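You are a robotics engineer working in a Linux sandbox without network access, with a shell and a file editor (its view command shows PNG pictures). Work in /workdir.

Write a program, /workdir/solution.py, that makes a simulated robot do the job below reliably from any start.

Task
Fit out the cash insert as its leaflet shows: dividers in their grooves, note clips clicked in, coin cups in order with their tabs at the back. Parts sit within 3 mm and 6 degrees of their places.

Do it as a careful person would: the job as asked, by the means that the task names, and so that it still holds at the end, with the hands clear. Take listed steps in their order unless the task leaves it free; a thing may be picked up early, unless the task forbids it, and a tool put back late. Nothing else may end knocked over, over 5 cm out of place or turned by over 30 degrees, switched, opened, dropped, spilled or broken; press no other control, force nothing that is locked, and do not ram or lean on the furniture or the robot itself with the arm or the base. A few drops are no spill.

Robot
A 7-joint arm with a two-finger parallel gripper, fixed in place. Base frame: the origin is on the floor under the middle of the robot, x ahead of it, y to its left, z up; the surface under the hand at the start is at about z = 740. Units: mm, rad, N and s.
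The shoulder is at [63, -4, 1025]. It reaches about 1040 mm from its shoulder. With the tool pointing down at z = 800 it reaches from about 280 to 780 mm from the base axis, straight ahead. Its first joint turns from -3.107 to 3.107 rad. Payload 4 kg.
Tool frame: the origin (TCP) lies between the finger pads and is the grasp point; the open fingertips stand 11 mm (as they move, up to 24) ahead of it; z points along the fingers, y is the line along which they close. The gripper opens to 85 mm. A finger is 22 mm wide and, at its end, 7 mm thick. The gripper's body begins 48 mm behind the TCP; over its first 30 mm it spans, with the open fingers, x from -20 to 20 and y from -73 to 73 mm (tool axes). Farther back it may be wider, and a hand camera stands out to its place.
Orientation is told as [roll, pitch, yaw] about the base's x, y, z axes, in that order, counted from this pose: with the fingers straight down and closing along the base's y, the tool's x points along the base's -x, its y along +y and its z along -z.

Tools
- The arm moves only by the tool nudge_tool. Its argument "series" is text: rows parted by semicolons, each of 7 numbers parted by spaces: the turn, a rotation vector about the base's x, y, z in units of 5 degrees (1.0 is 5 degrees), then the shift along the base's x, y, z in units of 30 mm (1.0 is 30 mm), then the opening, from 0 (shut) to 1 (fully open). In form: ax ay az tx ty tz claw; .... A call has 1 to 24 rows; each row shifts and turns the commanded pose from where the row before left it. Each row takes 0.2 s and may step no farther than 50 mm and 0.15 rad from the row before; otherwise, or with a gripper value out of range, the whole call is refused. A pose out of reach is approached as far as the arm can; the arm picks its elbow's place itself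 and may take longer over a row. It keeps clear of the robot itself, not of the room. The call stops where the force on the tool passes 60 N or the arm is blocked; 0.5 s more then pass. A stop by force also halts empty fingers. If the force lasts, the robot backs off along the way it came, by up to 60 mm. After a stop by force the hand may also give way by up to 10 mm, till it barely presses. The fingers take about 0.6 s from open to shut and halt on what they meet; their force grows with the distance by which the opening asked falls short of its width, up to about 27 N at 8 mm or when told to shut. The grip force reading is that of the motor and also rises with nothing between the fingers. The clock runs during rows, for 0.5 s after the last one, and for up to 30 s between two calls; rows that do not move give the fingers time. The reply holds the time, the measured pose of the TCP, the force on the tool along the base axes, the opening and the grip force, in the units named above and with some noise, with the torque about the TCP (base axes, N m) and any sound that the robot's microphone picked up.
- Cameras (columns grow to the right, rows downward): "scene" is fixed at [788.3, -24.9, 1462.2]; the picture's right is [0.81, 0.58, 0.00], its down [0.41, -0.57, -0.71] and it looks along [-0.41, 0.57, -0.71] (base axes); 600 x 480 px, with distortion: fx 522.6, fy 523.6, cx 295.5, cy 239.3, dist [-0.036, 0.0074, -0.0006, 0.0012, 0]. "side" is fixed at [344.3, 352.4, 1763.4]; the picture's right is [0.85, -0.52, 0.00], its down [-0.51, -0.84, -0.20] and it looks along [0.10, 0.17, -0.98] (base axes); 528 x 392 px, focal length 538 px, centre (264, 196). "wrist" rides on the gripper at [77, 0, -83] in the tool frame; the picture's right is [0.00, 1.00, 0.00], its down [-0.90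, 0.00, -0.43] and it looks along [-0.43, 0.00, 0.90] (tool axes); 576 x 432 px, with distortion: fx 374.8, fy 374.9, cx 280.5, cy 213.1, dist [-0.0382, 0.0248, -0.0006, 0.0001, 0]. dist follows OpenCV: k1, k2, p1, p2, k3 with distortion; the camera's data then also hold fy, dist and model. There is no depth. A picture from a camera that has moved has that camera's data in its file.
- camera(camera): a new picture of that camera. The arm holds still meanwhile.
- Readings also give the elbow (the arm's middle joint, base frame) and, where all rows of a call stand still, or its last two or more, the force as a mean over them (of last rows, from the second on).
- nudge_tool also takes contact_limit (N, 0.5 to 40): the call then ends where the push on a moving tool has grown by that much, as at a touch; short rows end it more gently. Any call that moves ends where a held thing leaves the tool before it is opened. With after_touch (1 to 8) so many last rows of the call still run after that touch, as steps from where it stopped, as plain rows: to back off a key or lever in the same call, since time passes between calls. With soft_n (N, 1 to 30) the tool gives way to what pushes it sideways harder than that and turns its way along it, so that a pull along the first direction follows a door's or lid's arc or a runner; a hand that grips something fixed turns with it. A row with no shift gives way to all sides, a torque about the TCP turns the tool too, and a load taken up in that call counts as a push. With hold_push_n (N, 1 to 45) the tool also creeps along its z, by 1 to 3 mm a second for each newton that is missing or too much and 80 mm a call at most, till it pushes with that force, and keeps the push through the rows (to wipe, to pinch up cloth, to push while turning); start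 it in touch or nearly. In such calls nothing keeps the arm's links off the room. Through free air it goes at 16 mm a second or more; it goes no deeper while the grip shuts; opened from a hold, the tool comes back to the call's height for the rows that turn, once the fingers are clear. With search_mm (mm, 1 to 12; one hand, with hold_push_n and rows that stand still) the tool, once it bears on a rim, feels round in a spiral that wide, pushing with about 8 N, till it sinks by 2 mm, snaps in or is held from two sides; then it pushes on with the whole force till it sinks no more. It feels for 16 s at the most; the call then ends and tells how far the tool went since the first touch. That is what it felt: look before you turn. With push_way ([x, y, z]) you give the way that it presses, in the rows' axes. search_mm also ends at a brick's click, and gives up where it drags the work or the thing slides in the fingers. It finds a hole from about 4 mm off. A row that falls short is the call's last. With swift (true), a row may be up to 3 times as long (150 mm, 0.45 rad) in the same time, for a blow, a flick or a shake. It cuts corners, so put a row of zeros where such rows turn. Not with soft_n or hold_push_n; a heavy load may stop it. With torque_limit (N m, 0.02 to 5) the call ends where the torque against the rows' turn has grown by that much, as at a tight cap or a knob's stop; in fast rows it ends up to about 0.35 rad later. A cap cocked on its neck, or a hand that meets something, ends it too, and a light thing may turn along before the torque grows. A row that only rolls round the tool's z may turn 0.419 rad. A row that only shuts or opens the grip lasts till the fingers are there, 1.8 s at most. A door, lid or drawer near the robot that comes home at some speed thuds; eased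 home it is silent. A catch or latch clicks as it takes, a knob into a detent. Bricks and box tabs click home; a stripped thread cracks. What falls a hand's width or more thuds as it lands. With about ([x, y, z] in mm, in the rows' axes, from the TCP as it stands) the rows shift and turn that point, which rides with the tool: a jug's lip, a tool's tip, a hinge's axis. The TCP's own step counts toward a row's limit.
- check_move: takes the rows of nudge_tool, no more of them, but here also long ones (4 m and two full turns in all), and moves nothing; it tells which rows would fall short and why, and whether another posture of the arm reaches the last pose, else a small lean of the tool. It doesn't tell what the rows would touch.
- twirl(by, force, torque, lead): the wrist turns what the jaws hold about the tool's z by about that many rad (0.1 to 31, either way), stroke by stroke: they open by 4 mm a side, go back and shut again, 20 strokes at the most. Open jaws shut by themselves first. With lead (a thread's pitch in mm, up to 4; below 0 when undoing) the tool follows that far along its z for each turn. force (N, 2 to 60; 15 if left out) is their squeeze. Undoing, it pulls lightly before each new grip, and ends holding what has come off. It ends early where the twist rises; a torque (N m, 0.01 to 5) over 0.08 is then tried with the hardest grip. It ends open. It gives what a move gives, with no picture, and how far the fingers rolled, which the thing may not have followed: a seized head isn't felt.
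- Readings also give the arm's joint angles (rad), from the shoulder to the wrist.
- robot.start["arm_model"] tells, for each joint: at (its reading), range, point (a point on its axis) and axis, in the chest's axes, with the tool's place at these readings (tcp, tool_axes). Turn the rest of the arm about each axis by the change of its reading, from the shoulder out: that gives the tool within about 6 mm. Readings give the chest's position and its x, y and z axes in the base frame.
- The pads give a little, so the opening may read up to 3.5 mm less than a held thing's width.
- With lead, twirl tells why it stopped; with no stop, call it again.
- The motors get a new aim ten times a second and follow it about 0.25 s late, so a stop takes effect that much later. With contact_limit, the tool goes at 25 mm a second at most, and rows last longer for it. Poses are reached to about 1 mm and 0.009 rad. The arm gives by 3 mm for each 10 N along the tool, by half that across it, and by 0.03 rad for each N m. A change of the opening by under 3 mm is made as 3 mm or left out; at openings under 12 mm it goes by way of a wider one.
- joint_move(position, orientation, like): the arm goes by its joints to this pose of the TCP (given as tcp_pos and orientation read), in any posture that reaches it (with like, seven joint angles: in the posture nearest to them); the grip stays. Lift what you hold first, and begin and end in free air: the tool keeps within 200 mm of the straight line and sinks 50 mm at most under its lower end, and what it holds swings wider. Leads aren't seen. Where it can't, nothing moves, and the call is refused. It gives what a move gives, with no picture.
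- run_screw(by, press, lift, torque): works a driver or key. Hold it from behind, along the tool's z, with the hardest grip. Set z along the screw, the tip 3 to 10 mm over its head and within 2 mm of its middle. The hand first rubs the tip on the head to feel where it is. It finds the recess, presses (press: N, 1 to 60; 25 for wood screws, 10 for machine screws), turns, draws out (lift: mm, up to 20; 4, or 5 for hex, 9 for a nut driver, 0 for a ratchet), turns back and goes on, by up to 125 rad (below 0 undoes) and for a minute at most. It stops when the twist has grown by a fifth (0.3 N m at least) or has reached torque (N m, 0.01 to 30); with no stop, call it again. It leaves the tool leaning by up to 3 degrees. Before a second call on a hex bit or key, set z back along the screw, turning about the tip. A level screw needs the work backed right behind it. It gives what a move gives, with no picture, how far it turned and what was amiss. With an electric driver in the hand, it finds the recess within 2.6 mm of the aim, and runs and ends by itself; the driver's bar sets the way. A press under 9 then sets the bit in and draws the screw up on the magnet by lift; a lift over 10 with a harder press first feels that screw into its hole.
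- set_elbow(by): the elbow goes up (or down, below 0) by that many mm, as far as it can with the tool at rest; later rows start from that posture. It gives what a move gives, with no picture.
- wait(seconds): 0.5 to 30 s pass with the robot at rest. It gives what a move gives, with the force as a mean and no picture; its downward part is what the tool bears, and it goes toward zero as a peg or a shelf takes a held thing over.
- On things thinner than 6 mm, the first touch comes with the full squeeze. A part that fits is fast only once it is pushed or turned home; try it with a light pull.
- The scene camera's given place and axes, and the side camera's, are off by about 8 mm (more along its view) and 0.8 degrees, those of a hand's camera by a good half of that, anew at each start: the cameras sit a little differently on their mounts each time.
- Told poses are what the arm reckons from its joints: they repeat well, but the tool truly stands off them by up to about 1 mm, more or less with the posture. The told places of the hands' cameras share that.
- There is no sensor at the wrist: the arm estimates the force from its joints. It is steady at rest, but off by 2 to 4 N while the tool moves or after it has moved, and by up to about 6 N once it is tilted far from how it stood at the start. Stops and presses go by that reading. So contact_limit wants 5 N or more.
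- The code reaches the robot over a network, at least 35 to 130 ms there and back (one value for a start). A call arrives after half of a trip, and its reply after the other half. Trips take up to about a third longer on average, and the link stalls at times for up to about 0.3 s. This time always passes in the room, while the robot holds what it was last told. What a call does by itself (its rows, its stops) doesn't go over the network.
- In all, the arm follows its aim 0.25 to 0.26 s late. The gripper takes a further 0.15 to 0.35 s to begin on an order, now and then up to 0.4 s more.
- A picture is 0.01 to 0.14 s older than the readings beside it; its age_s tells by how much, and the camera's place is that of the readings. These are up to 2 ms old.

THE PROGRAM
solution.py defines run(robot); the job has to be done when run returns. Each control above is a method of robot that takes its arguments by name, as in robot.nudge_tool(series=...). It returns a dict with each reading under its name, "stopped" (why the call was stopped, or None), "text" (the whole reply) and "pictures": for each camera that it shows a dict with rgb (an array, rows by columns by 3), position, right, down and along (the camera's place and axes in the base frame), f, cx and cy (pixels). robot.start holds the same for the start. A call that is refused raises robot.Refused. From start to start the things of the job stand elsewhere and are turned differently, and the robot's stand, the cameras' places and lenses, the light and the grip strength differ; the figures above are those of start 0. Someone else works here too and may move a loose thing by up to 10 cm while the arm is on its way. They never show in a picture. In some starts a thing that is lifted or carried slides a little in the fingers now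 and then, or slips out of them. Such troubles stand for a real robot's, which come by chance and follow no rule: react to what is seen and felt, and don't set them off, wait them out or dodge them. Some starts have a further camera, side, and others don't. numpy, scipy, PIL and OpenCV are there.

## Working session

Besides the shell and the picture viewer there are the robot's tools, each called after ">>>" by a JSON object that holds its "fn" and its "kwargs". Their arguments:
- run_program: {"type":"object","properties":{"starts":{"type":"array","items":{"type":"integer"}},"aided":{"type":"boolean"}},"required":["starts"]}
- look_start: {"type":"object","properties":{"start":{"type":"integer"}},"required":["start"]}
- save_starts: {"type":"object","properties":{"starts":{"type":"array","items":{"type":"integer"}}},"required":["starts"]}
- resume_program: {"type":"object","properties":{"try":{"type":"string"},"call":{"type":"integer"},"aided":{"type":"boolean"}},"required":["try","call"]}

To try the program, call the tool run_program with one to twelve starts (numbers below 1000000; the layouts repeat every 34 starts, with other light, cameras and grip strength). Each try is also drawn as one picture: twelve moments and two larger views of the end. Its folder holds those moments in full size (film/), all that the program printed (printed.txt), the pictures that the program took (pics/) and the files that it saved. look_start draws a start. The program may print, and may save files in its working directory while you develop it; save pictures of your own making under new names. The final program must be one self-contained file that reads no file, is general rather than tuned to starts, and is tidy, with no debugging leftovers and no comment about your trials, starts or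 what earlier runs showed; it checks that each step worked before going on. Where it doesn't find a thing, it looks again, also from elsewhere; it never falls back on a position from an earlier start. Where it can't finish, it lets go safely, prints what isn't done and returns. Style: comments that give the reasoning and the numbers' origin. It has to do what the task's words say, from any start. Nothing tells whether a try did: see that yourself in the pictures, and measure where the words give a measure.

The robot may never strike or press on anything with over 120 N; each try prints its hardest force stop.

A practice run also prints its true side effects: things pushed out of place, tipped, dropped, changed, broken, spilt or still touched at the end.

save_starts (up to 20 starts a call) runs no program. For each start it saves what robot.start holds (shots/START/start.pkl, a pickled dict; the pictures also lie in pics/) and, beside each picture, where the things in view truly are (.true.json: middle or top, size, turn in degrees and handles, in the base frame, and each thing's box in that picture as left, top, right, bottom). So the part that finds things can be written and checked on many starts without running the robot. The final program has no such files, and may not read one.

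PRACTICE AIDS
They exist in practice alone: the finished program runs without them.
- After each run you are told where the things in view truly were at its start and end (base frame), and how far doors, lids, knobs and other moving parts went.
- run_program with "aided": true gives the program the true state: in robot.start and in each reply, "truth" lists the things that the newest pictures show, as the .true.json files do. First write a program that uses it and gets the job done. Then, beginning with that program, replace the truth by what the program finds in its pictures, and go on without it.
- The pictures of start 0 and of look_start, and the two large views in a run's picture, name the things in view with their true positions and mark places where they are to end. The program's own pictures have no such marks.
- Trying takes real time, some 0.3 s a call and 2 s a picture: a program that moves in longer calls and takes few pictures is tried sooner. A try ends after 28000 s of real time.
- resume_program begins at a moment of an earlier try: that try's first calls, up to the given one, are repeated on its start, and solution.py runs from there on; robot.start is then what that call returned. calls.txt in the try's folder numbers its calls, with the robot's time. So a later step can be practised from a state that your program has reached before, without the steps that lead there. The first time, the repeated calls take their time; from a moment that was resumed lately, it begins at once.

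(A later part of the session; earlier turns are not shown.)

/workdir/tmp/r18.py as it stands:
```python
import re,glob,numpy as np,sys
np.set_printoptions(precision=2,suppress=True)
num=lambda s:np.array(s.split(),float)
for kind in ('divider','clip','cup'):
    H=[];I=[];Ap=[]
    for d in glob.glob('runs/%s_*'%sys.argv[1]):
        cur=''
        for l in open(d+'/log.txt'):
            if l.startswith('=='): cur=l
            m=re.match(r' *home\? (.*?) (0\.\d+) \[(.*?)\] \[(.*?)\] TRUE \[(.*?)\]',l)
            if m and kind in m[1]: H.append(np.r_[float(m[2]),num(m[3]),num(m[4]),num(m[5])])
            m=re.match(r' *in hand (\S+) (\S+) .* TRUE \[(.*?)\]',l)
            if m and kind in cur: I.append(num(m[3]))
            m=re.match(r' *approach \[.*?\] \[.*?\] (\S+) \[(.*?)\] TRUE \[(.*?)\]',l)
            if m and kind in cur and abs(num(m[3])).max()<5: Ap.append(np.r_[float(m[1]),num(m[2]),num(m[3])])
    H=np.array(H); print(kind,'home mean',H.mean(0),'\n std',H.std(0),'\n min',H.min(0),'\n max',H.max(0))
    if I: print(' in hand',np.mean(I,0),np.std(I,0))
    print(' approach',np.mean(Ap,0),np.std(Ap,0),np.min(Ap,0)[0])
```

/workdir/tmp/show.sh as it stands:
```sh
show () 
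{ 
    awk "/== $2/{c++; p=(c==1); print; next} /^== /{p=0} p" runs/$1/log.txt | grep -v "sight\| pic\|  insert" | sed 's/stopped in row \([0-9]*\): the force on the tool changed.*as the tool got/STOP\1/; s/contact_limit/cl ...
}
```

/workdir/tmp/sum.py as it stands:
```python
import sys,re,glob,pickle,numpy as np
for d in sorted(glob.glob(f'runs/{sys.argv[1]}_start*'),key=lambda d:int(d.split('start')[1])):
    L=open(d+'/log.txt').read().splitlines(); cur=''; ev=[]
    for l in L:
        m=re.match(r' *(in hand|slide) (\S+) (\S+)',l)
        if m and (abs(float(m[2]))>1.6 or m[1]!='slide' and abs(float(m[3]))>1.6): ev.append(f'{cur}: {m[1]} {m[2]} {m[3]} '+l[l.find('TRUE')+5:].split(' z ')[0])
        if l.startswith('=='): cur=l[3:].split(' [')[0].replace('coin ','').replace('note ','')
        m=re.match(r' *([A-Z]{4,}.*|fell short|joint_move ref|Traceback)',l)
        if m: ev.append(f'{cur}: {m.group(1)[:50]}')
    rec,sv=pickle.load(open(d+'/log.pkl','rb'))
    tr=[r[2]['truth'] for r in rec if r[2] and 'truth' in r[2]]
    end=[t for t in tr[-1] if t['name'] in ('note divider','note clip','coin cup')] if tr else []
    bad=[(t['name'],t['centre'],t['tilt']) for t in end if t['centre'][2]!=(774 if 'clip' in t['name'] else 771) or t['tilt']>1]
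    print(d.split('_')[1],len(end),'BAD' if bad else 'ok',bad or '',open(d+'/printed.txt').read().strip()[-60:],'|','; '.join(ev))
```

>>> {"fn": "run_program", "kwargs": {"starts": [113,114,115,116,117,118,119,120,121,122,123,124], "aided": true}}

```text
start 113: the program ran to its end; ended at 467 s after 345 calls; force stops 0; side effects: none; picture: runs/020_start113/film.png
truly, at the start (base frame, mm): spare cash insert middle [314.0, 452.0, 760.0], turned -45.0 degrees; note divider middle [524.0, 353.0, 769.0], turned -46.0 degrees; note divider middle [557.0, 318.0, 769.0], turned -46.0 degrees; note divider middle [590.0, 283.0, 769.0], turned -46.0 degrees; coin cup middle [29.0, 623.0, 769.0], turned -55.0 degrees; coin cup middle [196.0, 740.0, 769.0], turned -55.0 degrees; coin cup middle [160.0, 617.0, 769.0], turned -55.0 degrees; coin cup middle [75.0, 558.0, 769.0], turned -55.0 degrees; coin cup middle [114.0, 683.0, 769.0], turned -55.0 degrees; note clip middle [410.0, 262.0, 770.0], turned -47.0 degrees; note clip middle [437.0, 232.0, 770.0], turned -46.0 degrees; note clip middle [465.0, 203.0, 770.0], turned -46.0 degrees; note clip middle [493.0, 174.0, 770.0], turned -46.0 degrees; narrow parts tray middle [499.0, 263.0, 759.0], turned -46.0 degrees; narrow parts tray middle [137.0, 650.0, 746.0], turned -55.0 degrees; cash insert leaflet middle [434.0, 759.0, 873.0], turned -45.0 degrees
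truly, at the end (base frame, mm): spare cash insert middle [314.0, 452.0, 760.0], turned -45.0 degrees; note divider middle [289.0, 521.0, 771.0], turned -45.0 degrees; note divider middle [337.0, 474.0, 771.0], turned -45.0 degrees; note divider middle [383.0, 427.0, 771.0], turned -45.0 degrees; coin cup middle [181.0, 468.0, 771.0], turned -44.0 degrees; coin cup middle [218.0, 432.0, 771.0], turned -45.0 degrees; coin cup middle [258.0, 393.0, 771.0], turned -44.0 degrees; coin cup middle [295.0, 355.0, 771.0], turned -44.0 degrees; coin cup middle [333.0, 318.0, 771.0], turned -45.0 degrees; note clip middle [297.0, 576.0, 774.0], turned -44.0 degrees; note clip middle [345.0, 530.0, 774.0], turned -44.0 degrees; note clip middle [392.0, 483.0, 774.0], turned -45.0 degrees; note clip middle [440.0, 436.0, 774.0], turned -45.0 degrees; narrow parts tray middle [137.0, 650.0, 746.0], turned -55.0 degrees; cash insert leaflet middle [434.0, 759.0, 873.0], turned -45.0 degrees; narrow parts tray middle [498.0, 263.0, 759.0], turned -46.0 degrees
The insert is fitted out.

start 114: the program ran to its end; ended at 477 s after 353 calls; force stops 0; side effects: none; picture: runs/020_start114/film.png
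truly, at the start (base frame, mm): spare cash insert middle [278.0, 417.0, 760.0], turned -41.0 degrees; note divider middle [490.0, 304.0, 769.0], turned -46.0 degrees; note divider middle [523.0, 269.0, 769.0], turned -46.0 degrees; note divider middle [556.0, 234.0, 769.0], turned -46.0 degrees; coin cup middle [-23.0, 557.0, 769.0], turned -49.0 degrees; coin cup middle [132.0, 691.0, 769.0], turned -49.0 degrees; coin cup middle [108.0, 565.0, 769.0], turned -49.0 degrees; coin cup middle [30.0, 497.0, 769.0], turned -49.0 degrees; coin cup middle [56.0, 625.0, 769.0], turned -49.0 degrees; note clip middle [377.0, 213.0, 770.0], turned -47.0 degrees; note clip middle [404.0, 183.0, 770.0], turned -46.0 degrees; note clip middle [432.0, 154.0, 770.0], turned -46.0 degrees; note clip middle [459.0, 125.0, 770.0], turned -46.0 degrees; narrow parts tray middle [465.0, 214.0, 759.0], turned -46.0 degrees
truly, at the end (base frame, mm): spare cash insert middle [277.0, 417.0, 760.0], turned -41.0 degrees; note divider middle [248.0, 484.0, 771.0], turned -41.0 degrees; note divider middle [298.0, 441.0, 771.0], turned -41.0 degrees; note divider middle [348.0, 398.0, 771.0], turned -41.0 degrees; coin cup middle [144.0, 425.0, 771.0], turned -40.0 degrees; coin cup middle [184.0, 390.0, 771.0], turned -42.0 degrees; coin cup middle [225.0, 356.0, 771.0], turned -41.0 degrees; coin cup middle [266.0, 321.0, 771.0], turned -40.0 degrees; coin cup middle [305.0, 286.0, 771.0], turned -41.0 degrees; note clip middle [252.0, 541.0, 774.0], turned -40.0 degrees; note clip middle [302.0, 497.0, 774.0], turned -41.0 degrees; note clip middle [353.0, 454.0, 774.0], turned -41.0 degrees; note clip middle [403.0, 411.0, 774.0], turned -40.0 degrees; narrow parts tray middle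 [82.0, 595.0, 746.0], turned -49.0 degrees; cash insert leaflet middle [514.0, 619.0, 873.0], turned -43.0 degrees; narrow parts tray middle [466.0, 213.0, 759.0], turned -46.0 degrees
truly, parts that move: minus key slides from 0 (shut) to 3 (open) mm: -0 at the start, -0 to -0 on the way, -0 at the end; void key slides from 0 (shut) to 3 (open) mm: -0 at the start, -0 to -0 on the way, -0 at the end
The insert is fitted out.

start 115: the program ran to its end; ended at 435 s after 346 calls; force stops 0; side effects: none; picture: runs/020_start115/film.png
truly, at the start (base frame, mm): spare cash insert middle [404.0, 402.0, 760.0], turned -48.0 degrees; note divider middle [647.0, 340.0, 769.0], turned -41.0 degrees; note divider middle [683.0, 308.0, 769.0], turned -41.0 degrees; note divider middle [719.0, 277.0, 769.0], turned -41.0 degrees; coin cup middle [163.0, 572.0, 769.0], turned -45.0 degrees; coin cup middle [308.0, 715.0, 769.0], turned -45.0 degrees; coin cup middle [293.0, 588.0, 769.0], turned -45.0 degrees; coin cup middle [219.0, 515.0, 769.0], turned -45.0 degrees; coin cup middle [237.0, 645.0, 769.0], turned -45.0 degrees; note clip middle [542.0, 238.0, 770.0], turned -41.0 degrees; note clip middle [572.0, 211.0, 770.0], turned -41.0 degrees; note clip middle [603.0, 185.0, 770.0], turned -41.0 degrees; note clip middle [633.0, 159.0, 770.0], turned -41.0 degrees; drawer lock key middle [449.0, -275.0, 828.0], turned to 0.0 degrees (shut 0.0, open 90.0); minus key middle [663.0, -326.0, 927.0], slid to -0.0 (shut 0.0, open 3.0); void key middle [651.0, -338.0, 927.0], slid to -0.0 (shut 0.0, open 3.0)
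truly, at the end (base frame, mm): spare cash insert middle [404.0, 402.0, 760.0], turned -48.0 degrees; note divider middle [382.0, 472.0, 771.0], turned -48.0 degrees; note divider middle [428.0, 423.0, 771.0], turned -48.0 degrees; note divider middle [472.0, 373.0, 771.0], turned -48.0 degrees; coin cup middle [272.0, 426.0, 771.0], turned -48.0 degrees; coin cup middle [308.0, 386.0, 771.0], turned -47.0 degrees; coin cup middle [344.0, 347.0, 771.0], turned -47.0 degrees; coin cup middle [380.0, 308.0, 771.0], turned -47.0 degrees; coin cup middle [416.0, 268.0, 771.0], turned -48.0 degrees; note clip middle [394.0, 527.0, 774.0], turned -48.0 degrees; note clip middle [439.0, 478.0, 774.0], turned -48.0 degrees; note clip middle [484.0, 429.0, 774.0], turned -47.0 degrees; note clip middle [528.0, 379.0, 774.0], turned -47.0 degrees; narrow parts tray middle [265.0, 617.0, 746.0], turned -45.0 degrees; cash insert leaflet middle [716.0, 609.0, 873.0], turned -35.0 degrees; narrow parts tray middle [630.0, 248.0, 759.0], turned -41.0 degrees
truly, parts that move: drawer lock key turns from 0 (shut) to 90 (open) degrees: 0 at the start, 0 to 0 on the way, 0 at the end; minus key slides from 0 (shut) to 3 (open) mm: -0 at the start, -0 to -0 on the way, -0 at the end; void key slides from 0 (shut) to 3 (open) mm: -0 at the start, -0 to -0 on the way, -0 at the end
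The insert is fitted out.

start 116: the program ran to its end; ended at 512 s after 367 calls; force stops 0; side effects: none; picture: runs/020_start116/film.png
truly, at the start (base frame, mm): spare cash insert middle [366.0, 369.0, 760.0], turned -44.0 degrees; note divider middle [599.0, 295.0, 769.0], turned -49.0 degrees; note divider middle [630.0, 259.0, 769.0], turned -49.0 degrees; note divider middle [662.0, 223.0, 769.0], turned -49.0 degrees; coin cup middle [95.0, 509.0, 769.0], turned -37.0 degrees; coin cup middle [218.0, 671.0, 769.0], turned -37.0 degrees; coin cup middle [221.0, 543.0, 769.0], turned -37.0 degrees; coin cup middle [158.0, 461.0, 769.0], turned -37.0 degrees; coin cup middle [158.0, 592.0, 769.0], turned -37.0 degrees; note clip middle [481.0, 208.0, 770.0], turned -49.0 degrees; note clip middle [508.0, 177.0, 770.0], turned -49.0 degrees; note clip middle [534.0, 147.0, 770.0], turned -49.0 degrees; note clip middle [561.0, 117.0, 770.0], turned -49.0 degrees; narrow parts tray middle [189.0, 568.0, 746.0], turned -37.0 degrees; orange t-shirt middle [84.0, 780.0, 766.0], its own corners (two of the hem, then the upper outer ends) [[77.0, 798.0, 741.0], [60.0, 733.0, 741.0], [49.0, 692.0, 745.0], [88.0, 878.0, 741.0]], the middle of its top edge [3.0, 698.0, 741.0], 24% lying open
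truly, at the end (base frame, mm): spare cash insert middle [365.0, 369.0, 760.0], turned -44.0 degrees; note divider middle [340.0, 438.0, 771.0], turned -44.0 degrees; note divider middle [388.0, 391.0, 771.0], turned -44.0 degrees; note divider middle [435.0, 345.0, 771.0], turned -44.0 degrees; coin cup middle [232.0, 386.0, 771.0], turned -45.0 degrees; coin cup middle [271.0, 348.0, 771.0], turned -45.0 degrees; coin cup middle [309.0, 311.0, 771.0], turned -44.0 degrees; coin cup middle [347.0, 273.0, 771.0], turned -44.0 degrees; coin cup middle [385.0, 237.0, 771.0], turned -45.0 degrees; note clip middle [490.0, 355.0, 774.0], turned -45.0 degrees; note clip middle [348.0, 494.0, 774.0], turned -44.0 degrees; note clip middle [443.0, 401.0, 774.0], turned -44.0 degrees; note clip middle [395.0, 447.0, 774.0], turned -44.0 degrees; narrow parts tray middle [189.0, 568.0, 746.0], turned -37.0 degrees; cash insert leaflet middle [689.0, 534.0, 873.0], turned -46.0 degrees; narrow parts tray middle [571.0, 205.0, 759.0], turned -49.0 degrees
The insert is fitted out.

start 117: the program ran to its end; ended at 452 s after 346 calls; force stops 0; side effects: none; picture: runs/020_start117/film.png
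truly, at the start (base frame, mm): spare cash insert middle [487.0, 481.0, 760.0], turned -49.0 degrees; note divider middle [667.0, 337.0, 769.0], turned -46.0 degrees; note divider middle [700.0, 302.0, 769.0], turned -46.0 degrees; note divider middle [733.0, 268.0, 769.0], turned -46.0 degrees; coin cup middle [181.0, 629.0, 769.0], turned -46.0 degrees; coin cup middle [327.0, 771.0, 769.0], turned -46.0 degrees; coin cup middle [311.0, 644.0, 769.0], turned -46.0 degrees; coin cup middle [237.0, 572.0, 769.0], turned -46.0 degrees; coin cup middle [255.0, 702.0, 769.0], turned -46.0 degrees; note clip middle [554.0, 245.0, 770.0], turned -46.0 degrees; note clip middle [581.0, 216.0, 770.0], turned -46.0 degrees; note clip middle [609.0, 187.0, 770.0], turned -46.0 degrees; note clip middle [637.0, 158.0, 770.0], turned -46.0 degrees; narrow parts tray middle [283.0, 673.0, 746.0], turned -46.0 degrees
truly, at the end (base frame, mm): spare cash insert middle [487.0, 481.0, 760.0], turned -49.0 degrees; note divider middle [467.0, 552.0, 771.0], turned -49.0 degrees; note divider middle [510.0, 502.0, 771.0], turned -49.0 degrees; note divider middle [554.0, 452.0, 771.0], turned -49.0 degrees; coin cup middle [355.0, 507.0, 771.0], turned -49.0 degrees; coin cup middle [390.0, 468.0, 771.0], turned -50.0 degrees; coin cup middle [424.0, 427.0, 771.0], turned -48.0 degrees; coin cup middle [461.0, 387.0, 771.0], turned -48.0 degrees; coin cup middle [496.0, 348.0, 771.0], turned -49.0 degrees; note clip middle [479.0, 607.0, 774.0], turned -49.0 degrees; note clip middle [523.0, 557.0, 774.0], turned -49.0 degrees; note clip middle [566.0, 507.0, 774.0], turned -49.0 degrees; note clip middle [610.0, 457.0, 774.0], turned -49.0 degrees; narrow parts tray middle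 [283.0, 673.0, 746.0], turned -46.0 degrees; cash insert leaflet middle [763.0, 617.0, 873.0], turned -44.0 degrees; narrow parts tray middle [642.0, 247.0, 759.0], turned -46.0 degrees
The insert is fitted out.

start 118: the program ran to its end; ended at 562 s after 385 calls; force stops 0; side effects: none; picture: runs/020_start118/film.png
truly, at the start (base frame, mm): spare cash insert middle [484.0, 402.0, 760.0], turned -144.0 degrees; note divider middle [672.0, 291.0, 769.0], turned -43.0 degrees; note divider middle [707.0, 258.0, 769.0], turned -43.0 degrees; note divider middle [742.0, 225.0, 769.0], turned -43.0 degrees; coin cup middle [190.0, 541.0, 769.0], turned -46.0 degrees; coin cup middle [337.0, 682.0, 769.0], turned -46.0 degrees; coin cup middle [321.0, 555.0, 769.0], turned -46.0 degrees; coin cup middle [246.0, 483.0, 769.0], turned -46.0 degrees; coin cup middle [265.0, 613.0, 769.0], turned -46.0 degrees; note clip middle [564.0, 192.0, 770.0], turned -43.0 degrees; note clip middle [594.0, 165.0, 770.0], turned -43.0 degrees; note clip middle [623.0, 138.0, 770.0], turned -43.0 degrees; note clip middle [652.0, 110.0, 770.0], turned -43.0 degrees; narrow parts tray middle [653.0, 199.0, 759.0], turned -43.0 degrees
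truly, at the end (base frame, mm): spare cash insert middle [484.0, 401.0, 760.0], turned -144.0 degrees; note divider middle [557.0, 414.0, 771.0], turned -144.0 degrees; note divider middle [502.0, 376.0, 771.0], turned -144.0 degrees; note divider middle [448.0, 337.0, 771.0], turned -144.0 degrees; coin cup middle [522.0, 528.0, 771.0], turned -144.0 degrees; coin cup middle [479.0, 499.0, 771.0], turned -144.0 degrees; coin cup middle [437.0, 468.0, 771.0], turned -144.0 degrees; coin cup middle [393.0, 437.0, 771.0], turned -144.0 degrees; coin cup middle [350.0, 406.0, 771.0], turned -145.0 degrees; note clip middle [609.0, 397.0, 774.0], turned -144.0 degrees; note clip middle [555.0, 358.0, 774.0], turned -144.0 degrees; note clip middle [501.0, 319.0, 774.0], turned -144.0 degrees; note clip middle [447.0, 281.0, 774.0], turned -144.0 degrees; cash insert leaflet middle [718.0, 589.0, 873.0], turned -46.0 degrees; narrow parts tray middle [293.0, 584.0, 746.0], turned -46.0 degrees; narrow parts tray middle [653.0, 200.0, 759.0], turned -43.0 degrees
The insert is fitted out.

start 119: the program ran to its end; ended at 450 s after 351 calls; force stops 0; side effects: none; picture: runs/020_start119/film.png
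truly, at the start (base frame, mm): spare cash insert middle [393.0, 469.0, 760.0], turned -47.0 degrees; note divider middle [633.0, 428.0, 769.0], turned -46.0 degrees; note divider middle [667.0, 394.0, 769.0], turned -46.0 degrees; note divider middle [700.0, 360.0, 769.0], turned -46.0 degrees; coin cup middle [175.0, 654.0, 769.0], turned -45.0 degrees; coin cup middle [320.0, 798.0, 769.0], turned -45.0 degrees; coin cup middle [305.0, 671.0, 769.0], turned -45.0 degrees; coin cup middle [231.0, 597.0, 769.0], turned -45.0 degrees; coin cup middle [249.0, 728.0, 769.0], turned -45.0 degrees; note clip middle [521.0, 335.0, 770.0], turned -46.0 degrees; note clip middle [549.0, 306.0, 770.0], turned -46.0 degrees; note clip middle [577.0, 278.0, 770.0], turned -46.0 degrees; note clip middle [605.0, 249.0, 770.0], turned -46.0 degrees; narrow parts tray middle [609.0, 338.0, 759.0], turned -46.0 degrees
truly, at the end (base frame, mm): spare cash insert middle [393.0, 469.0, 760.0], turned -47.0 degrees; note divider middle [371.0, 539.0, 771.0], turned -47.0 degrees; note divider middle [416.0, 490.0, 771.0], turned -47.0 degrees; note divider middle [462.0, 442.0, 771.0], turned -47.0 degrees; coin cup middle [260.0, 491.0, 771.0], turned -47.0 degrees; coin cup middle [297.0, 452.0, 771.0], turned -47.0 degrees; coin cup middle [333.0, 414.0, 771.0], turned -48.0 degrees; coin cup middle [370.0, 374.0, 771.0], turned -47.0 degrees; coin cup middle [405.0, 335.0, 771.0], turned -47.0 degrees; note clip middle [381.0, 594.0, 774.0], turned -47.0 degrees; note clip middle [427.0, 546.0, 774.0], turned -47.0 degrees; note clip middle [472.0, 497.0, 774.0], turned -47.0 degrees; note clip middle [517.0, 448.0, 774.0], turned -47.0 degrees; narrow parts tray middle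 [277.0, 699.0, 746.0], turned -45.0 degrees; cash insert leaflet middle [690.0, 708.0, 873.0], turned -49.0 degrees; narrow parts tray middle [609.0, 338.0, 759.0], turned -46.0 degrees
The insert is fitted out.

start 120: the program ran to its end; ended at 487 s after 345 calls; force stops 0; side effects: none; picture: runs/020_start120/film.png
truly, at the start (base frame, mm): spare cash insert middle [408.0, 320.0, 760.0], turned -134.0 degrees; note divider middle [595.0, 246.0, 769.0], turned -45.0 degrees; note divider middle [629.0, 212.0, 769.0], turned -45.0 degrees; note divider middle [663.0, 178.0, 769.0], turned -45.0 degrees; coin cup middle [114.0, 427.0, 769.0], turned -34.0 degrees; coin cup middle [228.0, 597.0, 769.0], turned -34.0 degrees; coin cup middle [239.0, 469.0, 769.0], turned -34.0 degrees; coin cup middle [181.0, 383.0, 769.0], turned -34.0 degrees; coin cup middle [172.0, 513.0, 769.0], turned -34.0 degrees; note clip middle [483.0, 153.0, 770.0], turned -46.0 degrees; note clip middle [511.0, 124.0, 770.0], turned -46.0 degrees; note clip middle [539.0, 96.0, 770.0], turned -46.0 degrees; note clip middle [567.0, 67.0, 770.0], turned -46.0 degrees; narrow parts tray middle [572.0, 156.0, 759.0], turned -45.0 degrees
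truly, at the end (base frame, mm): spare cash insert middle [408.0, 320.0, 760.0], turned -134.0 degrees; note divider middle [478.0, 346.0, 771.0], turned -134.0 degrees; note divider middle [431.0, 298.0, 771.0], turned -134.0 degrees; note divider middle [385.0, 250.0, 771.0], turned -134.0 degrees; coin cup middle [425.0, 453.0, 771.0], turned -134.0 degrees; coin cup middle [387.0, 416.0, 771.0], turned -133.0 degrees; coin cup middle [349.0, 376.0, 771.0], turned -133.0 degrees; coin cup middle [312.0, 339.0, 771.0], turned -134.0 degrees; coin cup middle [276.0, 300.0, 771.0], turned -134.0 degrees; note clip middle [533.0, 338.0, 774.0], turned -134.0 degrees; note clip middle [487.0, 290.0, 774.0], turned -134.0 degrees; note clip middle [441.0, 242.0, 774.0], turned -134.0 degrees; note clip middle [394.0, 195.0, 774.0], turned -134.0 degrees; narrow parts tray middle [205.0, 491.0, 746.0], turned -34.0 degrees; cash insert leaflet middle [688.0, 486.0, 873.0], turned -50.0 degrees; narrow parts tray middle [571.0, 157.0, 759.0], turned -46.0 degrees
The insert is fitted out.

start 121: the program ran to its end; ended at 460 s after 345 calls; force stops 0; side effects: none; picture: runs/020_start121/film.png
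truly, at the start (base frame, mm): spare cash insert middle [450.0, 458.0, 760.0], turned -46.0 degrees; note divider middle [642.0, 322.0, 769.0], turned -44.0 degrees; note divider middle [677.0, 289.0, 769.0], turned -44.0 degrees; note divider middle [711.0, 255.0, 769.0], turned -44.0 degrees; coin cup middle [127.0, 564.0, 769.0], turned -43.0 degrees; coin cup middle [267.0, 713.0, 769.0], turned -43.0 degrees; coin cup middle [257.0, 585.0, 769.0], turned -43.0 degrees; coin cup middle [186.0, 509.0, 769.0], turned -43.0 degrees; coin cup middle [198.0, 639.0, 769.0], turned -43.0 degrees; note clip middle [532.0, 227.0, 770.0], turned -44.0 degrees; note clip middle [561.0, 199.0, 770.0], turned -44.0 degrees; note clip middle [590.0, 171.0, 770.0], turned -44.0 degrees; note clip middle [618.0, 143.0, 770.0], turned -44.0 degrees; narrow parts tray middle [228.0, 612.0, 746.0], turned -43.0 degrees; narrow parts tray middle [621.0, 232.0, 759.0], turned -44.0 degrees
truly, at the end (base frame, mm): spare cash insert middle [449.0, 457.0, 760.0], turned -46.0 degrees; note divider middle [427.0, 527.0, 771.0], turned -46.0 degrees; note divider middle [472.0, 479.0, 771.0], turned -47.0 degrees; note divider middle [518.0, 430.0, 771.0], turned -46.0 degrees; coin cup middle [316.0, 478.0, 771.0], turned -47.0 degrees; coin cup middle [354.0, 439.0, 771.0], turned -47.0 degrees; coin cup middle [391.0, 401.0, 771.0], turned -47.0 degrees; coin cup middle [427.0, 362.0, 771.0], turned -47.0 degrees; coin cup middle [464.0, 324.0, 771.0], turned -47.0 degrees; note clip middle [436.0, 582.0, 774.0], turned -46.0 degrees; note clip middle [482.0, 534.0, 774.0], turned -46.0 degrees; note clip middle [528.0, 486.0, 774.0], turned -46.0 degrees; note clip middle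 [574.0, 438.0, 774.0], turned -46.0 degrees; cash insert leaflet middle [635.0, 651.0, 873.0], turned -42.0 degrees; narrow parts tray middle [228.0, 612.0, 746.0], turned -43.0 degrees; narrow parts tray middle [622.0, 231.0, 759.0], turned -45.0 degrees
The insert is fitted out.

start 122: the program ran to its end; ended at 482 s after 348 calls; force stops 0; side effects: none; picture: runs/020_start122/film.png
truly, at the start (base frame, mm): spare cash insert middle [295.0, 364.0, 760.0], turned -52.0 degrees; note divider middle [540.0, 298.0, 769.0], turned -36.0 degrees; note divider middle [578.0, 269.0, 769.0], turned -36.0 degrees; note divider middle [617.0, 241.0, 769.0], turned -36.0 degrees; coin cup middle [23.0, 525.0, 769.0], turned -42.0 degrees; coin cup middle [159.0, 677.0, 769.0], turned -42.0 degrees; coin cup middle [152.0, 549.0, 769.0], turned -42.0 degrees; coin cup middle [83.0, 471.0, 769.0], turned -42.0 degrees; coin cup middle [92.0, 602.0, 769.0], turned -42.0 degrees; note clip middle [444.0, 188.0, 770.0], turned -36.0 degrees; note clip middle [476.0, 164.0, 770.0], turned -36.0 degrees; note clip middle [508.0, 140.0, 770.0], turned -36.0 degrees; note clip middle [540.0, 117.0, 770.0], turned -36.0 degrees; narrow parts tray middle [122.0, 576.0, 746.0], turned -42.0 degrees; orange t-shirt middle [13.0, 780.0, 766.0], its own corners (two of the hem, then the upper outer ends) [[6.0, 798.0, 741.0], [-11.0, 733.0, 741.0], [-21.0, 692.0, 745.0], [18.0, 878.0, 741.0]], the middle of its top edge [-68.0, 698.0, 741.0], 24% lying open
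truly, at the end (base frame, mm): spare cash insert middle [293.0, 363.0, 760.0], turned -52.0 degrees; note divider middle [276.0, 435.0, 771.0], turned -52.0 degrees; note divider middle [318.0, 383.0, 771.0], turned -52.0 degrees; note divider middle [360.0, 331.0, 771.0], turned -52.0 degrees; coin cup middle [163.0, 398.0, 771.0], turned -52.0 degrees; coin cup middle [197.0, 355.0, 771.0], turned -52.0 degrees; coin cup middle [230.0, 314.0, 771.0], turned -53.0 degrees; coin cup middle [262.0, 271.0, 771.0], turned -52.0 degrees; coin cup middle [295.0, 229.0, 771.0], turned -51.0 degrees; note clip middle [292.0, 489.0, 774.0], turned -52.0 degrees; note clip middle [334.0, 437.0, 774.0], turned -51.0 degrees; note clip middle [375.0, 385.0, 774.0], turned -52.0 degrees; note clip middle [416.0, 332.0, 774.0], turned -52.0 degrees; narrow parts tray middle [122.0, 576.0, 746.0], turned -42.0 degrees; cash insert leaflet middle [568.0, 640.0, 873.0], turned -45.0 degrees; narrow parts tray middle [531.0, 205.0, 759.0], turned -37.0 degrees
truly, parts that move: minus key slides from 0 (shut) to 3 (open) mm: -0 at the start, -0 to -0 on the way, -0 at the end
The insert is fitted out.

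start 123: the program ran to its end; ended at 492 s after 353 calls; force stops 0; side effects: none; picture: runs/020_start123/film.png
truly, at the start (base frame, mm): spare cash insert middle [357.0, 440.0, 760.0], turned -133.0 degrees; note divider middle [560.0, 352.0, 769.0], turned -34.0 degrees; note divider middle [600.0, 325.0, 769.0], turned -34.0 degrees; note divider middle [640.0, 299.0, 769.0], turned -34.0 degrees; coin cup middle [83.0, 553.0, 769.0], turned -44.0 degrees; coin cup middle [226.0, 699.0, 769.0], turned -44.0 degrees; coin cup middle [213.0, 572.0, 769.0], turned -44.0 degrees; coin cup middle [140.0, 497.0, 769.0], turned -44.0 degrees; coin cup middle [156.0, 628.0, 769.0], turned -44.0 degrees; note clip middle [469.0, 238.0, 770.0], turned -34.0 degrees; note clip middle [503.0, 215.0, 770.0], turned -34.0 degrees; note clip middle [536.0, 193.0, 770.0], turned -34.0 degrees; note clip middle [569.0, 171.0, 770.0], turned -34.0 degrees; narrow parts tray middle [556.0, 259.0, 759.0], turned -34.0 degrees; minus key middle [593.0, -326.0, 927.0], slid to -0.0 (shut 0.0, open 3.0); void key middle [580.0, -338.0, 927.0], slid to -0.0 (shut 0.0, open 3.0)
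truly, at the end (base frame, mm): spare cash insert middle [357.0, 440.0, 760.0], turned -133.0 degrees; note divider middle [425.0, 468.0, 771.0], turned -133.0 degrees; note divider middle [381.0, 419.0, 771.0], turned -133.0 degrees; note divider middle [335.0, 370.0, 771.0], turned -133.0 degrees; coin cup middle [370.0, 574.0, 771.0], turned -133.0 degrees; coin cup middle [333.0, 536.0, 771.0], turned -133.0 degrees; coin cup middle [297.0, 496.0, 771.0], turned -133.0 degrees; coin cup middle [261.0, 457.0, 771.0], turned -133.0 degrees; coin cup middle [225.0, 417.0, 771.0], turned -133.0 degrees; note clip middle [481.0, 461.0, 774.0], turned -133.0 degrees; note clip middle [436.0, 412.0, 774.0], turned -132.0 degrees; note clip middle [391.0, 363.0, 774.0], turned -133.0 degrees; note clip middle [346.0, 314.0, 774.0], turned -133.0 degrees; narrow parts tray middle [185.0, 600.0, 746.0], turned -44.0 degrees; cash insert leaflet middle [593.0, 658.0, 873.0], turned -49.0 degrees; narrow parts tray middle [557.0, 258.0, 759.0], turned -34.0 degrees
truly, parts that move: minus key slides from 0 (shut) to 3 (open) mm: -0 at the start, -0 to -0 on the way, -0 at the end; void key slides from 0 (shut) to 3 (open) mm: -0 at the start, -0 to -0 on the way, -0 at the end
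The insert is fitted out.

start 124: the program ran to its end; ended at 506 s after 346 calls; force stops 0; side effects: none; picture: runs/020_start124/film.png
truly, at the start (base frame, mm): spare cash insert middle [414.0, 353.0, 760.0], turned 53.0 degrees; note divider middle [608.0, 235.0, 769.0], turned -41.0 degrees; note divider middle [644.0, 204.0, 769.0], turned -41.0 degrees; note divider middle [680.0, 172.0, 769.0], turned -41.0 degrees; coin cup middle [91.0, 441.0, 769.0], turned -44.0 degrees; coin cup middle [233.0, 587.0, 769.0], turned -44.0 degrees; coin cup middle [221.0, 460.0, 769.0], turned -44.0 degrees; coin cup middle [148.0, 385.0, 769.0], turned -44.0 degrees; coin cup middle [163.0, 516.0, 769.0], turned -44.0 degrees; note clip middle [504.0, 133.0, 770.0], turned -41.0 degrees; note clip middle [534.0, 107.0, 770.0], turned -41.0 degrees; note clip middle [564.0, 81.0, 770.0], turned -41.0 degrees; note clip middle [594.0, 54.0, 770.0], turned -41.0 degrees; narrow parts tray middle [592.0, 143.0, 759.0], turned -41.0 degrees
truly, at the end (base frame, mm): spare cash insert middle [414.0, 353.0, 760.0], turned 53.0 degrees; note divider middle [348.0, 319.0, 771.0], turned 53.0 degrees; note divider middle [388.0, 372.0, 771.0], turned 53.0 degrees; note divider middle [429.0, 425.0, 771.0], turned 53.0 degrees; coin cup middle [414.0, 219.0, 771.0], turned 52.0 degrees; coin cup middle [447.0, 261.0, 771.0], turned 53.0 degrees; coin cup middle [478.0, 303.0, 771.0], turned 52.0 degrees; coin cup middle [510.0, 346.0, 771.0], turned 53.0 degrees; coin cup middle [543.0, 388.0, 771.0], turned 53.0 degrees; note clip middle [292.0, 321.0, 774.0], turned 52.0 degrees; note clip middle [333.0, 374.0, 774.0], turned 53.0 degrees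; note clip middle [373.0, 426.0, 774.0], turned 52.0 degrees; note clip middle [414.0, 479.0, 774.0], turned 53.0 degrees; cash insert leaflet middle [660.0, 557.0, 873.0], turned -44.0 degrees; narrow parts tray middle [192.0, 488.0, 746.0], turned -44.0 degrees; narrow parts tray middle [592.0, 144.0, 759.0], turned -41.0 degrees
The insert is fitted out.
```

```bash
cd /workdir; python3 tmp/sum.py 020 | cut -c1-600; python3 tmp/r18.py 020; for d in runs/020_*; do echo $d $(grep -c "snap" $d/log.txt) $(grep "^  insert" $d/log.txt | awk '{print $2}' | sort -n | head -2) $(grep calib $d/log.txt | sed 's/.*\[/[/') $(grep "^spot" $d/log.txt | awk '{print $NF}'); done
```

```text
start113 12 ok  The insert is fitted out. | 
start114 12 ok  The insert is fitted out. | green cup: MISSED; green cup: AGAIN green coin cup; green cup: TRACE 1.07 0.45 [140.5 584.6 743.9] [ -0.2  -0.2 -
start115 12 ok  The insert is fitted out. | clip 3: in hand 1.0 3.5 [-0.1 -0.1 -0. ] tilt 4; clip 3: in hand 1.5 3.0 [ 0.5 -0.6  0. ] tilt 0
start116 12 ok  The insert is fitted out. | divider 2: slide 6.1 TRUE [-0.3  0.1 -0.1] tilt 0; clip 1: in hand 1.0 3.5 [-0.1  0.6 -0.8] tilt 4; clip 1: in hand 1.0 3.5 [ 0.5  0.2 -1.3] tilt 0; clip 3: SURVEY ['cli', 'gre', 'blu', 'cli', 'red', 'whi', ; clip 4: SURVEY ['cli', 'blu', 'gre', 'whi', 'red', 'yel']; clip 4: TRACE 1.11 0.49 [508.4 230.1 779.5] [  3.5   0.6 -
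start117 12 ok  The insert is fitted out. | divider 1: slide 4.2 TRUE [-0.1  0.1 -0.3] tilt 0
start118 12 ok  The insert is fitted out. | divider 1: slide 6.1 TRUE [-0.4  0.7 -0.3] tilt 0; clip 3: in hand 1.5 4.0 [-0.5  0.2 -0.3] tilt 4; clip 3: in hand 1.5 3.5 [-0.5 -0.1 -0.8] tilt 0; white cup: in hand -8.0 21.0 [  0.2  -7.1 -12.3] tilt 0; white cup: in hand -8.0 21.5 [ -0.4  -7.3 -11.9] tilt 21; white cup: in hand -4.0 24.0 [-0.  -7.9 -0.9] tilt 32; white cup: BLOCKED [ 0.6 -1.  16.2] [ 2.2 -0.   0.2]; white cup: in hand -3.5 24.0 [ -0.4  -9.7 -11.3] tilt 30; white cup: in hand -3.0 24.0 [  0.9 -10.1 -27.9] tilt 30; white cup: REFIND 0.81 0.81 [-0.4  0.1 -0.3] [-0.   0.   0.2]; whit
start119 12 ok  The insert is fitted out. | 
start120 12 ok  The insert is fitted out. | 
start121 12 ok  The insert is fitted out. | 
start122 12 ok  The insert is fitted out. | : UNWIND [0.965, 0.117, -0.028, 1.59, -0.007, 1.133,
start123 12 ok  The insert is fitted out. | divider 3: slide 7.0 TRUE [-0.3 -0.8 -0. ] tilt 0; clip 1: in hand 1.5 3.5 [ 0.3 -0.9 -0.2] tilt 4; clip 1: in hand 1.5 3.5 [-0.2 -0.4 -0.3] tilt 0; clip 3: in hand 1.5 3.5 [ 0.7 -0.4 -0.6] tilt 4; clip 3: in hand 1.5 3.5 [ 0.1 -1.1 -0.6] tilt 0; clip 4: in hand 2.0 3.5 [-0.2 -0.3  0.3] tilt 2; white cup: in hand 1.5 6.5 [ 0.7 -0.3  1.3] tilt 7; white cup: in hand 0.0 7.0 [ 0.7 -0.4 -0.2] tilt 0; white cup: in hand -0.5 6.5 [ 0.4 -0.6 -0.7] tilt 0; green cup: MISSED; green cup: AGAIN green coin cup; green cup: TRACE 1.04 0.42 [238.1 618.2 744.7] [ -0
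start124 12 ok  The insert is fitted out. | red cup: in hand 1.5 -2.0 [-0.4  1.3  0.8] tilt 0
divider home mean [ 0.92 -0.14  0.2   0.04  0.1   0.15 -0.04 -0.1   0.2   0.34] 
 std [0.02 0.47 0.47 0.37 0.21 0.38 0.13 0.6  0.6  0.53] 
 min [ 0.88 -1.2  -1.1  -1.4  -0.3  -1.1  -0.3  -1.5  -0.8  -0.7 ] 
 max [0.95 1.1  1.1  0.6  0.6  0.9  0.3  1.1  1.5  2.2 ]
 approach [ 0.74  0.11 -0.09 -0.01  0.02  0.31  0.18] [0.08 0.16 0.29 0.01 0.6  0.46 0.26] 0.56
clip home mean [ 0.65  0.04 -0.02  0.75  0.38 -0.15  0.06 -0.09  0.08 -0.37] 
 std [0.06 0.27 0.31 0.51 0.23 0.52 0.4  0.62 0.56 0.53] 
 min [ 0.46 -0.6  -0.6  -0.5  -0.   -1.8  -0.8  -1.3  -1.2  -1.4 ] 
 max [0.79 0.8  0.6  1.9  1.4  1.5  1.1  1.1  1.6  1.  ]
 in hand [ 0.01  0.15 -0.49] [0.46 0.54 0.54]
 approach [ 0.52  0.02  0.01  0.01  0.16  0.23 -0.87] [0.04 0.2  0.2  0.02 0.57 0.53 0.16] 0.43
cup home mean [ 0.73 -0.12 -0.1  -0.24  0.09  0.15  0.02 -0.15  0.07  0.61] 
 std [0.11 0.65 0.6  0.34 0.8  0.47 0.59 0.73 1.94 1.64] 
 min [  0.21  -2.1   -1.6   -1.    -5.9   -1.3   -1.4   -2.6  -14.3   -0.9 ] 
 max [ 0.87  1.8   1.2   0.6   0.9   1.6   2.9   1.3   2.3  13.4 ]
 in hand [-0.05  0.26 -0.16] [0.46 1.6  2.61]
 approach [ 0.56  0.01 -0.14  0.01 -0.04  0.6   0.09] [0.07 0.18 0.24 0.05 0.54 0.6  0.25] 0.4
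runs/020_start113 4 0.57 0.61 [0.89 0.84 0.86] 0.89
runs/020_start114 4 0.64 0.66 [0.87 0.88 0.84] 0.87
runs/020_start115 4 0.63 0.64 [0.87 0.89 0.82] 0.87
runs/020_start116 4 0.61 0.65 [0.89 0.79 0.85] 0.89
runs/020_start117 4 0.64 0.65 [0.86 0.87 0.84] 0.86
runs/020_start118 4 0.58 0.67 [0.9 0.87 0.85] 0.9
runs/020_start119 4 0.64 0.65 [0.81 0.87 0.88] 0.34 0.2 0.27 0.82
runs/020_start120 4 0.69 0.7 [0.85 0.83 0.85] 0.85
runs/020_start121 4 0.65 0.68 [0.87 0.88 0.85] 0.87
runs/020_start122 4 0.66 0.67 [0.87 0.86 0.81] 0.87
runs/020_start123 4 0.7 0.73 [0.9 0.88 0.86] 0.89
runs/020_start124 4 0.65 0.66 [0.86 0.82 0.85] 0.86
```

```bash
cd /workdir; . tmp/show.sh; show 020_start118 "white coin cup" | cut -c1-200; show 020_start116 "note clip 3" | cut -c1-200 | head -40;  show 020_start116 "note clip 4" | cut -c1-200 | head -40
```

```text
== white coin cup
   #207 t322 [239.2, 547.9, 917.2] F [-1.4, 0.8, -1.8] w 85.0 0.1   
   #209 t324 [150.4, 569.7, 916.7] F [-1.8, 1.1, -0.2] w 85.0 0.1   
  plan 0 home tilts [0.1 0.1]
   #211 t327 [214.4, 563.6, 844.4] F [-1.0, -0.1, -0.1] w 42.7 0.0   
  approach [189.8 539.9 743.9] [  0.1   0.  -46. ] 0.62 [-0.16 -0.18 -0.02] TRUE [-0.7  0.9  0.1] tilt 0 z 769.0
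   #213 t328 [214.4, 564.2, 834.7] F [-0.7, 0.0, 0.1] w 42.7 0.0   
   #214 t330 [214.4, 562.4, 798.9] F [-0.1, 1.7, 0.0] w 42.7 0.1 {'cl': 10}  
   #215 t332 [214.3, 563.1, 799.9] F [-0.4, 1.2, -0.1] w 33.9 31.9   
   #217 t333 [214.3, 563.0, 824.4] F [-1.5, 0.5, -3.5] w 33.6 32.0   
   #218 t334 [214.2, 563.3, 866.3] F [-1.4, 0.2, -2.5] w 33.6 31.3   
   #219 t338 [541.8, 500.8, 865.5] F [-1.6, -0.2, -2.7] w 33.6 31.7   
  in hand -8.0 21.0 0.58 0.12 TRUE [  0.2  -7.1 -12.3] tilt 0 z 818.0
   #221 t340 [544.8, 498.2, 836.0] F [-0.2, 0.8, -2.9] w 33.6 32.0 {'cl': 10}  
   #222 t341 [544.7, 498.4, 836.0] F [-0.4, 0.5, -2.9] w 33.6 32.4   
  in hand -8.0 21.5 0.62 0.07 TRUE [ -0.4  -7.3 -11.9] tilt 21 z 802.0
   #224 t342 [544.1, 499.5, 829.7] F [-0.3, 0.2, -2.2] w 33.6 32.0   
   #225 t344 [543.4, 499.0, 813.6] F [-1.5, 1.5, -0.1] w 0.0 21.4 {'cl': 10} stopped in row 5: the held thing left the tool; the commanded pose is now
  in hand -4.0 24.0 0.3 0.03 TRUE [-0.  -7.9 -0.9] tilt 32 z 786.0
  BLOCKED [ 0.6 -1.  16.2] [ 2.2 -0.   0.2]
   #227 t345 [543.0, 498.5, 823.5] F [-0.7, 0.6, -1.7] w 0.0 25.2  stopped in row 2: the held thing left the tool; the commanded pose is now the measu
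  in hand -3.5 24.0 0.35 0.05 TRUE [ -0.4  -9.7 -11.3] tilt 30 z 785.0
   #229 t347 [545.2, 497.6, 839.0] F [-1.7, 1.1, -2.5] w 0.0 26.3 {'cl': 10}  
   #230 t348 [545.1, 497.8, 838.8] F [-1.8, 1.1, -2.5] w 0.0 26.0   
  in hand -3.0 24.0 0.3 0.06 TRUE [  0.9 -10.1 -27.9] tilt 30 z 785.0
   #232 t350 [545.0, 497.8, 838.7] F [-1.7, 1.1, -2.5] w 42.7 0.1   
   #233 t351 [545.0, 498.0, 868.5] F [-0.5, 0.9, -3.0] w 42.7 0.0   
   #234 t352 [545.2, 497.6, 918.6] F [-1.2, 1.3, -3.7] w 42.7 0.1   
   #235 t356 [555.5, 508.3, 901.4] F [-0.4, 1.0, -0.3] w 85.0 0.0   
   #237 t358 [495.1, 560.6, 901.6] F [-0.8, -0.5, -0.5] w 85.0 0.0   
  home? white coin cup 0.21 [ 1.7 -1.3 -0.6] [-5.9  1.6  2.4] TRUE [ -2.6 -14.3  13.4] tilt 30 z 785.0
   #239 t360 [459.5, 377.1, 1062.5] F [-1.9, 0.6, -2.3] w 85.0 0.0   
  REFIND 0.81 0.81 [-0.4  0.1 -0.3] [-0.   0.   0.2]
   #241 t364 [556.4, 508.2, 900.2] F [-0.7, 0.1, -0.7] w 85.0 0.0   
   #243 t366 [495.9, 559.8, 900.7] F [-0.7, 1.2, -0.7] w 85.0 0.1   
  home? white coin cup 0.21 [ 1.8 -1.6  0.1] [-5.8  1.2  2.9] TRUE [ -2.5 -13.9  12.2] tilt 30 z 785.0
AGAIN white coin cup
   #245 t368 [567.0, 503.1, 927.6] F [-1.0, -0.1, -1.8] w 85.0 0.1   
   #247 t370 [487.4, 571.6, 927.2] F [0.0, -0.7, 0.2] w 85.0 0.1   
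   #249 t373 [520.4, 538.6, 934.9] F [-0.7, 0.7, -0.6] w 85.0 0.0   
TRACE 1.07 0.31 [506.9 548.4 764.3] [ -30.6 0.3 -144.2] TRUE [-0.6  0.8 -0.5] tilt 30 z 785.0
  plan 1 home tilts [0.54 0.1 ]
   #251 t384 [552.8, 481.3, 836.2] F [-0.8, 0.2, -0.7] w 14.3 0.1   
  approach [506.8 548.5 764.3] [ -30.6 0.3 -144. ] 0.48 [ 0.03 -0.06 -0.1 ] TRUE [-0.5  0.9 -0.4] tilt 30 z 785.0
   #253 t385 [551.3, 485.0, 828.9] F [-0.6, -0.7, -0.8] w 14.3 0.1   
   #254 t387 [539.9, 499.2, 798.4] F [1.0, -0.2, 0.8] w 14.3 0.0 {'cl': 10}  
   #255 t388 [539.7, 499.3, 797.3] F [0.1, 0.7, -0.9] w 2.8 26.7   
   #257 t390 [548.0, 489.3, 819.5] F [-1.3, 0.4, -2.3] w 2.8 26.7   
   #258 t392 [547.7, 488.8, 902.6] F [-0.6, 1.1, -2.5] w 2.8 26.6   
   #259 t393 [539.9, 500.2, 902.5] F [-0.7, 0.5, -0.6] w 2.8 27.2   
  in hand 0.0 0.0 0.67 0.67 TRUE [-0.2  0.2 -0.1] tilt 0 z 869.0
   #261 t397 [540.0, 499.6, 845.4] F [-1.1, 0.9, -0.4] w 2.8 26.3 {'cl': 10}  
   #262 t398 [539.9, 499.4, 846.5] F [-1.1, 0.9, -0.6] w 2.8 27.2   
  in hand 0.5 0.0 0.7 0.68 TRUE [-1.2  0.1  0.4] tilt 0 z 813.0
   #264 t399 [539.1, 501.0, 842.9] F [-1.7, 1.2, -1.3] w 2.8 27.2   
   #265 t402 [539.5, 499.5, 804.9] F [-1.0, -0.1, 2.9] w 2.8 26.9 {'cl': 10}  
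  in hand -0.5 0.0 0.78 0.77 TRUE [-0.2  0.5 -0.8] tilt 0 z 771.0
   #267 t404 [539.5, 499.4, 805.0] F [0.0, 0.9, -1.3] w 14.0 0.0   
   #268 t405 [539.0, 499.1, 831.6] F [-1.2, 1.4, -3.0] w 14.0 0.1   
   #269 t406 [539.7, 498.8, 882.0] F [-0.3, -0.1, -1.3] w 14.0 0.0   
   #270 t408 [556.5, 507.4, 900.6] F [-1.3, 1.8, -1.2] w 84.7 0.0   
   #272 t410 [495.2, 560.2, 902.8] F [-0.6, 0.2, -0.8] w 84.7 0.0   
  home? white coin cup 0.7 [0.4 0.5 0. ] [0.6 1.  0.5] TRUE [-0.3  0.3 -0.9] tilt 0 z 771.0
== note clip 3
   #153 t220 [91.4, 556.9, 1062.6] F [-1.8, -1.6, -1.6] w 85.3 0.1   
   #155 t222 [223.1, 444.6, 1061.3] F [-1.2, -0.2, -1.9] w 85.3 0.0   
   #157 t224 [469.4, 244.5, 1061.9] F [-2.7, -1.0, -0.7] w 85.3 0.0   
   #159 t226 [606.2, 139.3, 1062.1] F [-0.2, 0.3, -1.5] w 85.3 0.1   
SURVEY ['cli', 'gre', 'blu', 'cli', 'red', 'whi', 'yel']
   #161 t242 [519.0, 174.2, 918.8] F [0.7, -0.8, -1.1] w 85.3 0.0   
   #163 t244 [478.3, 254.4, 918.0] F [-2.9, -0.1, -2.2] w 85.3 0.0   
  plan 0 home tilts [0.16 0.1 ]
   #165 t247 [558.5, 168.9, 851.9] F [-0.4, -2.1, -0.7] w 27.7 0.1   
  approach [560.7 169.8 778.8] [  3.2  -0.1 -48.6] 0.53 [ 0.21 -0.32  0.03] TRUE [-0.6  0.4 -1.1] tilt 3 z 770.0
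   #167 t248 [558.0, 167.3, 840.8] F [1.4, -1.8, -0.8] w 27.7 0.0   
   #168 t250 [558.4, 167.8, 806.2] F [-1.9, -1.7, -0.6] w 27.7 0.0 {'cl': 10}  
   #169 t251 [558.3, 167.7, 806.3] F [-1.8, -1.9, -0.4] w 24.1 40.8   
   #171 t253 [559.0, 167.7, 831.5] F [0.2, -1.5, -4.3] w 24.1 41.0   
   #172 t254 [558.0, 167.5, 866.9] F [-1.0, -0.7, -3.2] w 24.1 40.7   
   #173 t256 [467.0, 426.6, 865.8] F [-0.5, -2.2, -2.5] w 24.1 40.6   
  in hand -0.5 0.0 0.87 0.82 TRUE [ 0.4  0.6 -0.8] tilt 0 z 832.0
   #175 t259 [466.8, 424.7, 824.7] F [-1.2, -1.9, -1.2] w 24.1 40.5 {'cl': 10}  
   #176 t260 [467.1, 425.1, 825.1] F [-1.5, -2.6, -2.7] w 24.1 40.2   
  in hand 0.0 0.0 0.94 0.94 TRUE [ 0.   0.9 -0.6] tilt 0 z 791.0
   #178 t261 [467.1, 425.4, 822.0] F [-0.8, 0.3, -1.9] w 24.1 40.6   
   #179 t263 [467.0, 425.8, 815.0] F [-0.2, -1.0, -1.9] w 24.1 40.7 {'cl': 7} STOP8 
   #180 t273 [466.2, 424.6, 807.9] F [0.6, 1.3, 0.0] w 24.1 41.0 {'hold_push_n': 18, 'search_mm': 4, 'push_way': [0, 0, -1]} stopped in row 3: it sank
  search [-0.8, -1.3, -1.2]
   #181 t274 [466.1, 424.4, 807.7] F [-0.6, 0.5, -0.1] w 27.7 0.0   
   #182 t275 [466.7, 424.2, 838.0] F [-1.3, -0.5, -3.8] w 27.7 0.1   
   #183 t276 [466.5, 423.6, 888.2] F [-0.1, -0.4, -2.6] w 27.7 0.2   
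   #184 t278 [480.7, 383.2, 902.9] F [-0.9, -0.9, -0.5] w 85.3 0.2   
   #186 t280 [423.1, 437.2, 903.5] F [-1.8, 0.1, -3.2] w 85.3 0.1   
  home? note clip 3 0.62 [-0.1  0.4  0.8] [ 0.3  0.1 -0.2] TRUE [-0.5  0.8 -0.5] tilt 0 z 774.0
== note clip 4
   #188 t283 [91.5, 555.7, 1062.1] F [-1.1, -1.0, -1.7] w 85.3 0.1   
   #190 t285 [222.8, 443.8, 1061.8] F [-0.9, -0.5, -0.1] w 85.3 0.2   
   #192 t287 [469.8, 242.6, 1061.6] F [-1.2, 0.3, -1.9] w 85.3 0.0   
   #194 t289 [604.7, 138.3, 1061.2] F [-1.1, -0.4, -1.3] w 85.3 0.0   
SURVEY ['cli', 'blu', 'gre', 'whi', 'red', 'yel']
   #196 t305 [519.0, 174.9, 918.6] F [0.3, -1.2, 0.1] w 85.3 0.2   
   #198 t306 [478.0, 255.5, 918.6] F [-0.5, -2.8, -2.3] w 85.3 0.0   
   #200 t309 [527.8, 171.8, 925.9] F [-0.5, 0.4, -1.3] w 85.3 0.0   
   #202 t311 [481.8, 263.6, 925.2] F [-1.2, -1.0, -2.0] w 85.3 0.1   
   #204 t314 [483.5, 214.7, 935.5] F [0.1, -1.0, -0.5] w 85.3 0.1   
TRACE 1.11 0.49 [508.4 230.1 779.5] [  3.5   0.6 -48.1] TRUE [-0.3  0.4 -1.6] tilt 3 z 770.0
  plan 0 home tilts [0.16 0.1 ]
   #206 t321 [505.8, 226.8, 851.1] F [-0.5, -1.0, -2.0] w 28.4 0.1   
  approach [508.6 230.3 779.5] [  3.6   0.6 -48.3] 0.61 [-0.01  0.19  0.  ] TRUE [-0.2  0.2 -1.5] tilt 3 z 770.0
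   #208 t322 [506.4, 227.8, 841.7] F [1.1, -1.7, 0.6] w 28.4 0.1   
   #209 t324 [506.8, 227.7, 806.3] F [0.2, 0.0, -1.0] w 28.4 0.0 {'cl': 10}  
   #210 t324 [506.5, 227.7, 806.6] F [0.8, -0.5, -0.7] w 24.1 40.4   
   #212 t326 [507.3, 227.7, 832.1] F [0.1, -1.1, -3.3] w 24.1 40.4   
   #213 t327 [506.8, 227.4, 865.9] F [-1.5, -1.6, -2.9] w 24.1 40.7   
   #214 t329 [514.4, 377.7, 866.1] F [-0.6, -1.7, -0.9] w 24.1 40.8   
  in hand 0.5 0.0 0.9 0.89 TRUE [ 0.3  0.4 -0.6] tilt 1 z 832.0
   #216 t332 [514.5, 378.3, 825.3] F [-1.8, -0.4, -1.3] w 24.1 41.1 {'cl': 10}  
   #217 t332 [514.5, 378.3, 825.4] F [-1.9, -0.4, -1.3] w 24.1 40.9   
  in hand 0.0 0.0 0.92 0.92 TRUE [-0.   0.6 -1.4] tilt 1 z 791.0
   #219 t334 [514.5, 378.1, 822.1] F [-0.9, -0.9, 0.8] w 24.1 41.2   
   #220 t336 [514.2, 378.7, 809.5] F [-3.2, 0.6, 3.9] w 24.1 40.9 {'cl': 7}  
   #221 t338 [514.6, 379.0, 808.2] F [-1.2, 0.8, -0.7] w 24.1 40.4 {'cl': 20} STOP9 snap
   #222 t339 [514.2, 378.0, 807.7] F [-0.6, -0.2, -1.6] w 27.7 0.0   
   #223 t341 [514.0, 377.7, 837.7] F [-0.5, -0.6, -3.5] w 27.7 0.1   
   #224 t342 [514.3, 378.1, 887.9] F [-0.4, -1.3, -2.1] w 27.7 0.0   
   #225 t344 [526.3, 331.1, 903.4] F [-0.5, -0.8, -1.2] w 85.3 0.1   
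   #227 t346 [475.0, 392.3, 903.2] F [-2.6, -1.3, -2.3] w 85.3 0.1   
  home? note clip 4 0.65 [0.  0.4 0.3] [ 0.3  0.6 -0.5] TRUE [-0.9  0.4 -0.5] tilt 0 z 774.0
```

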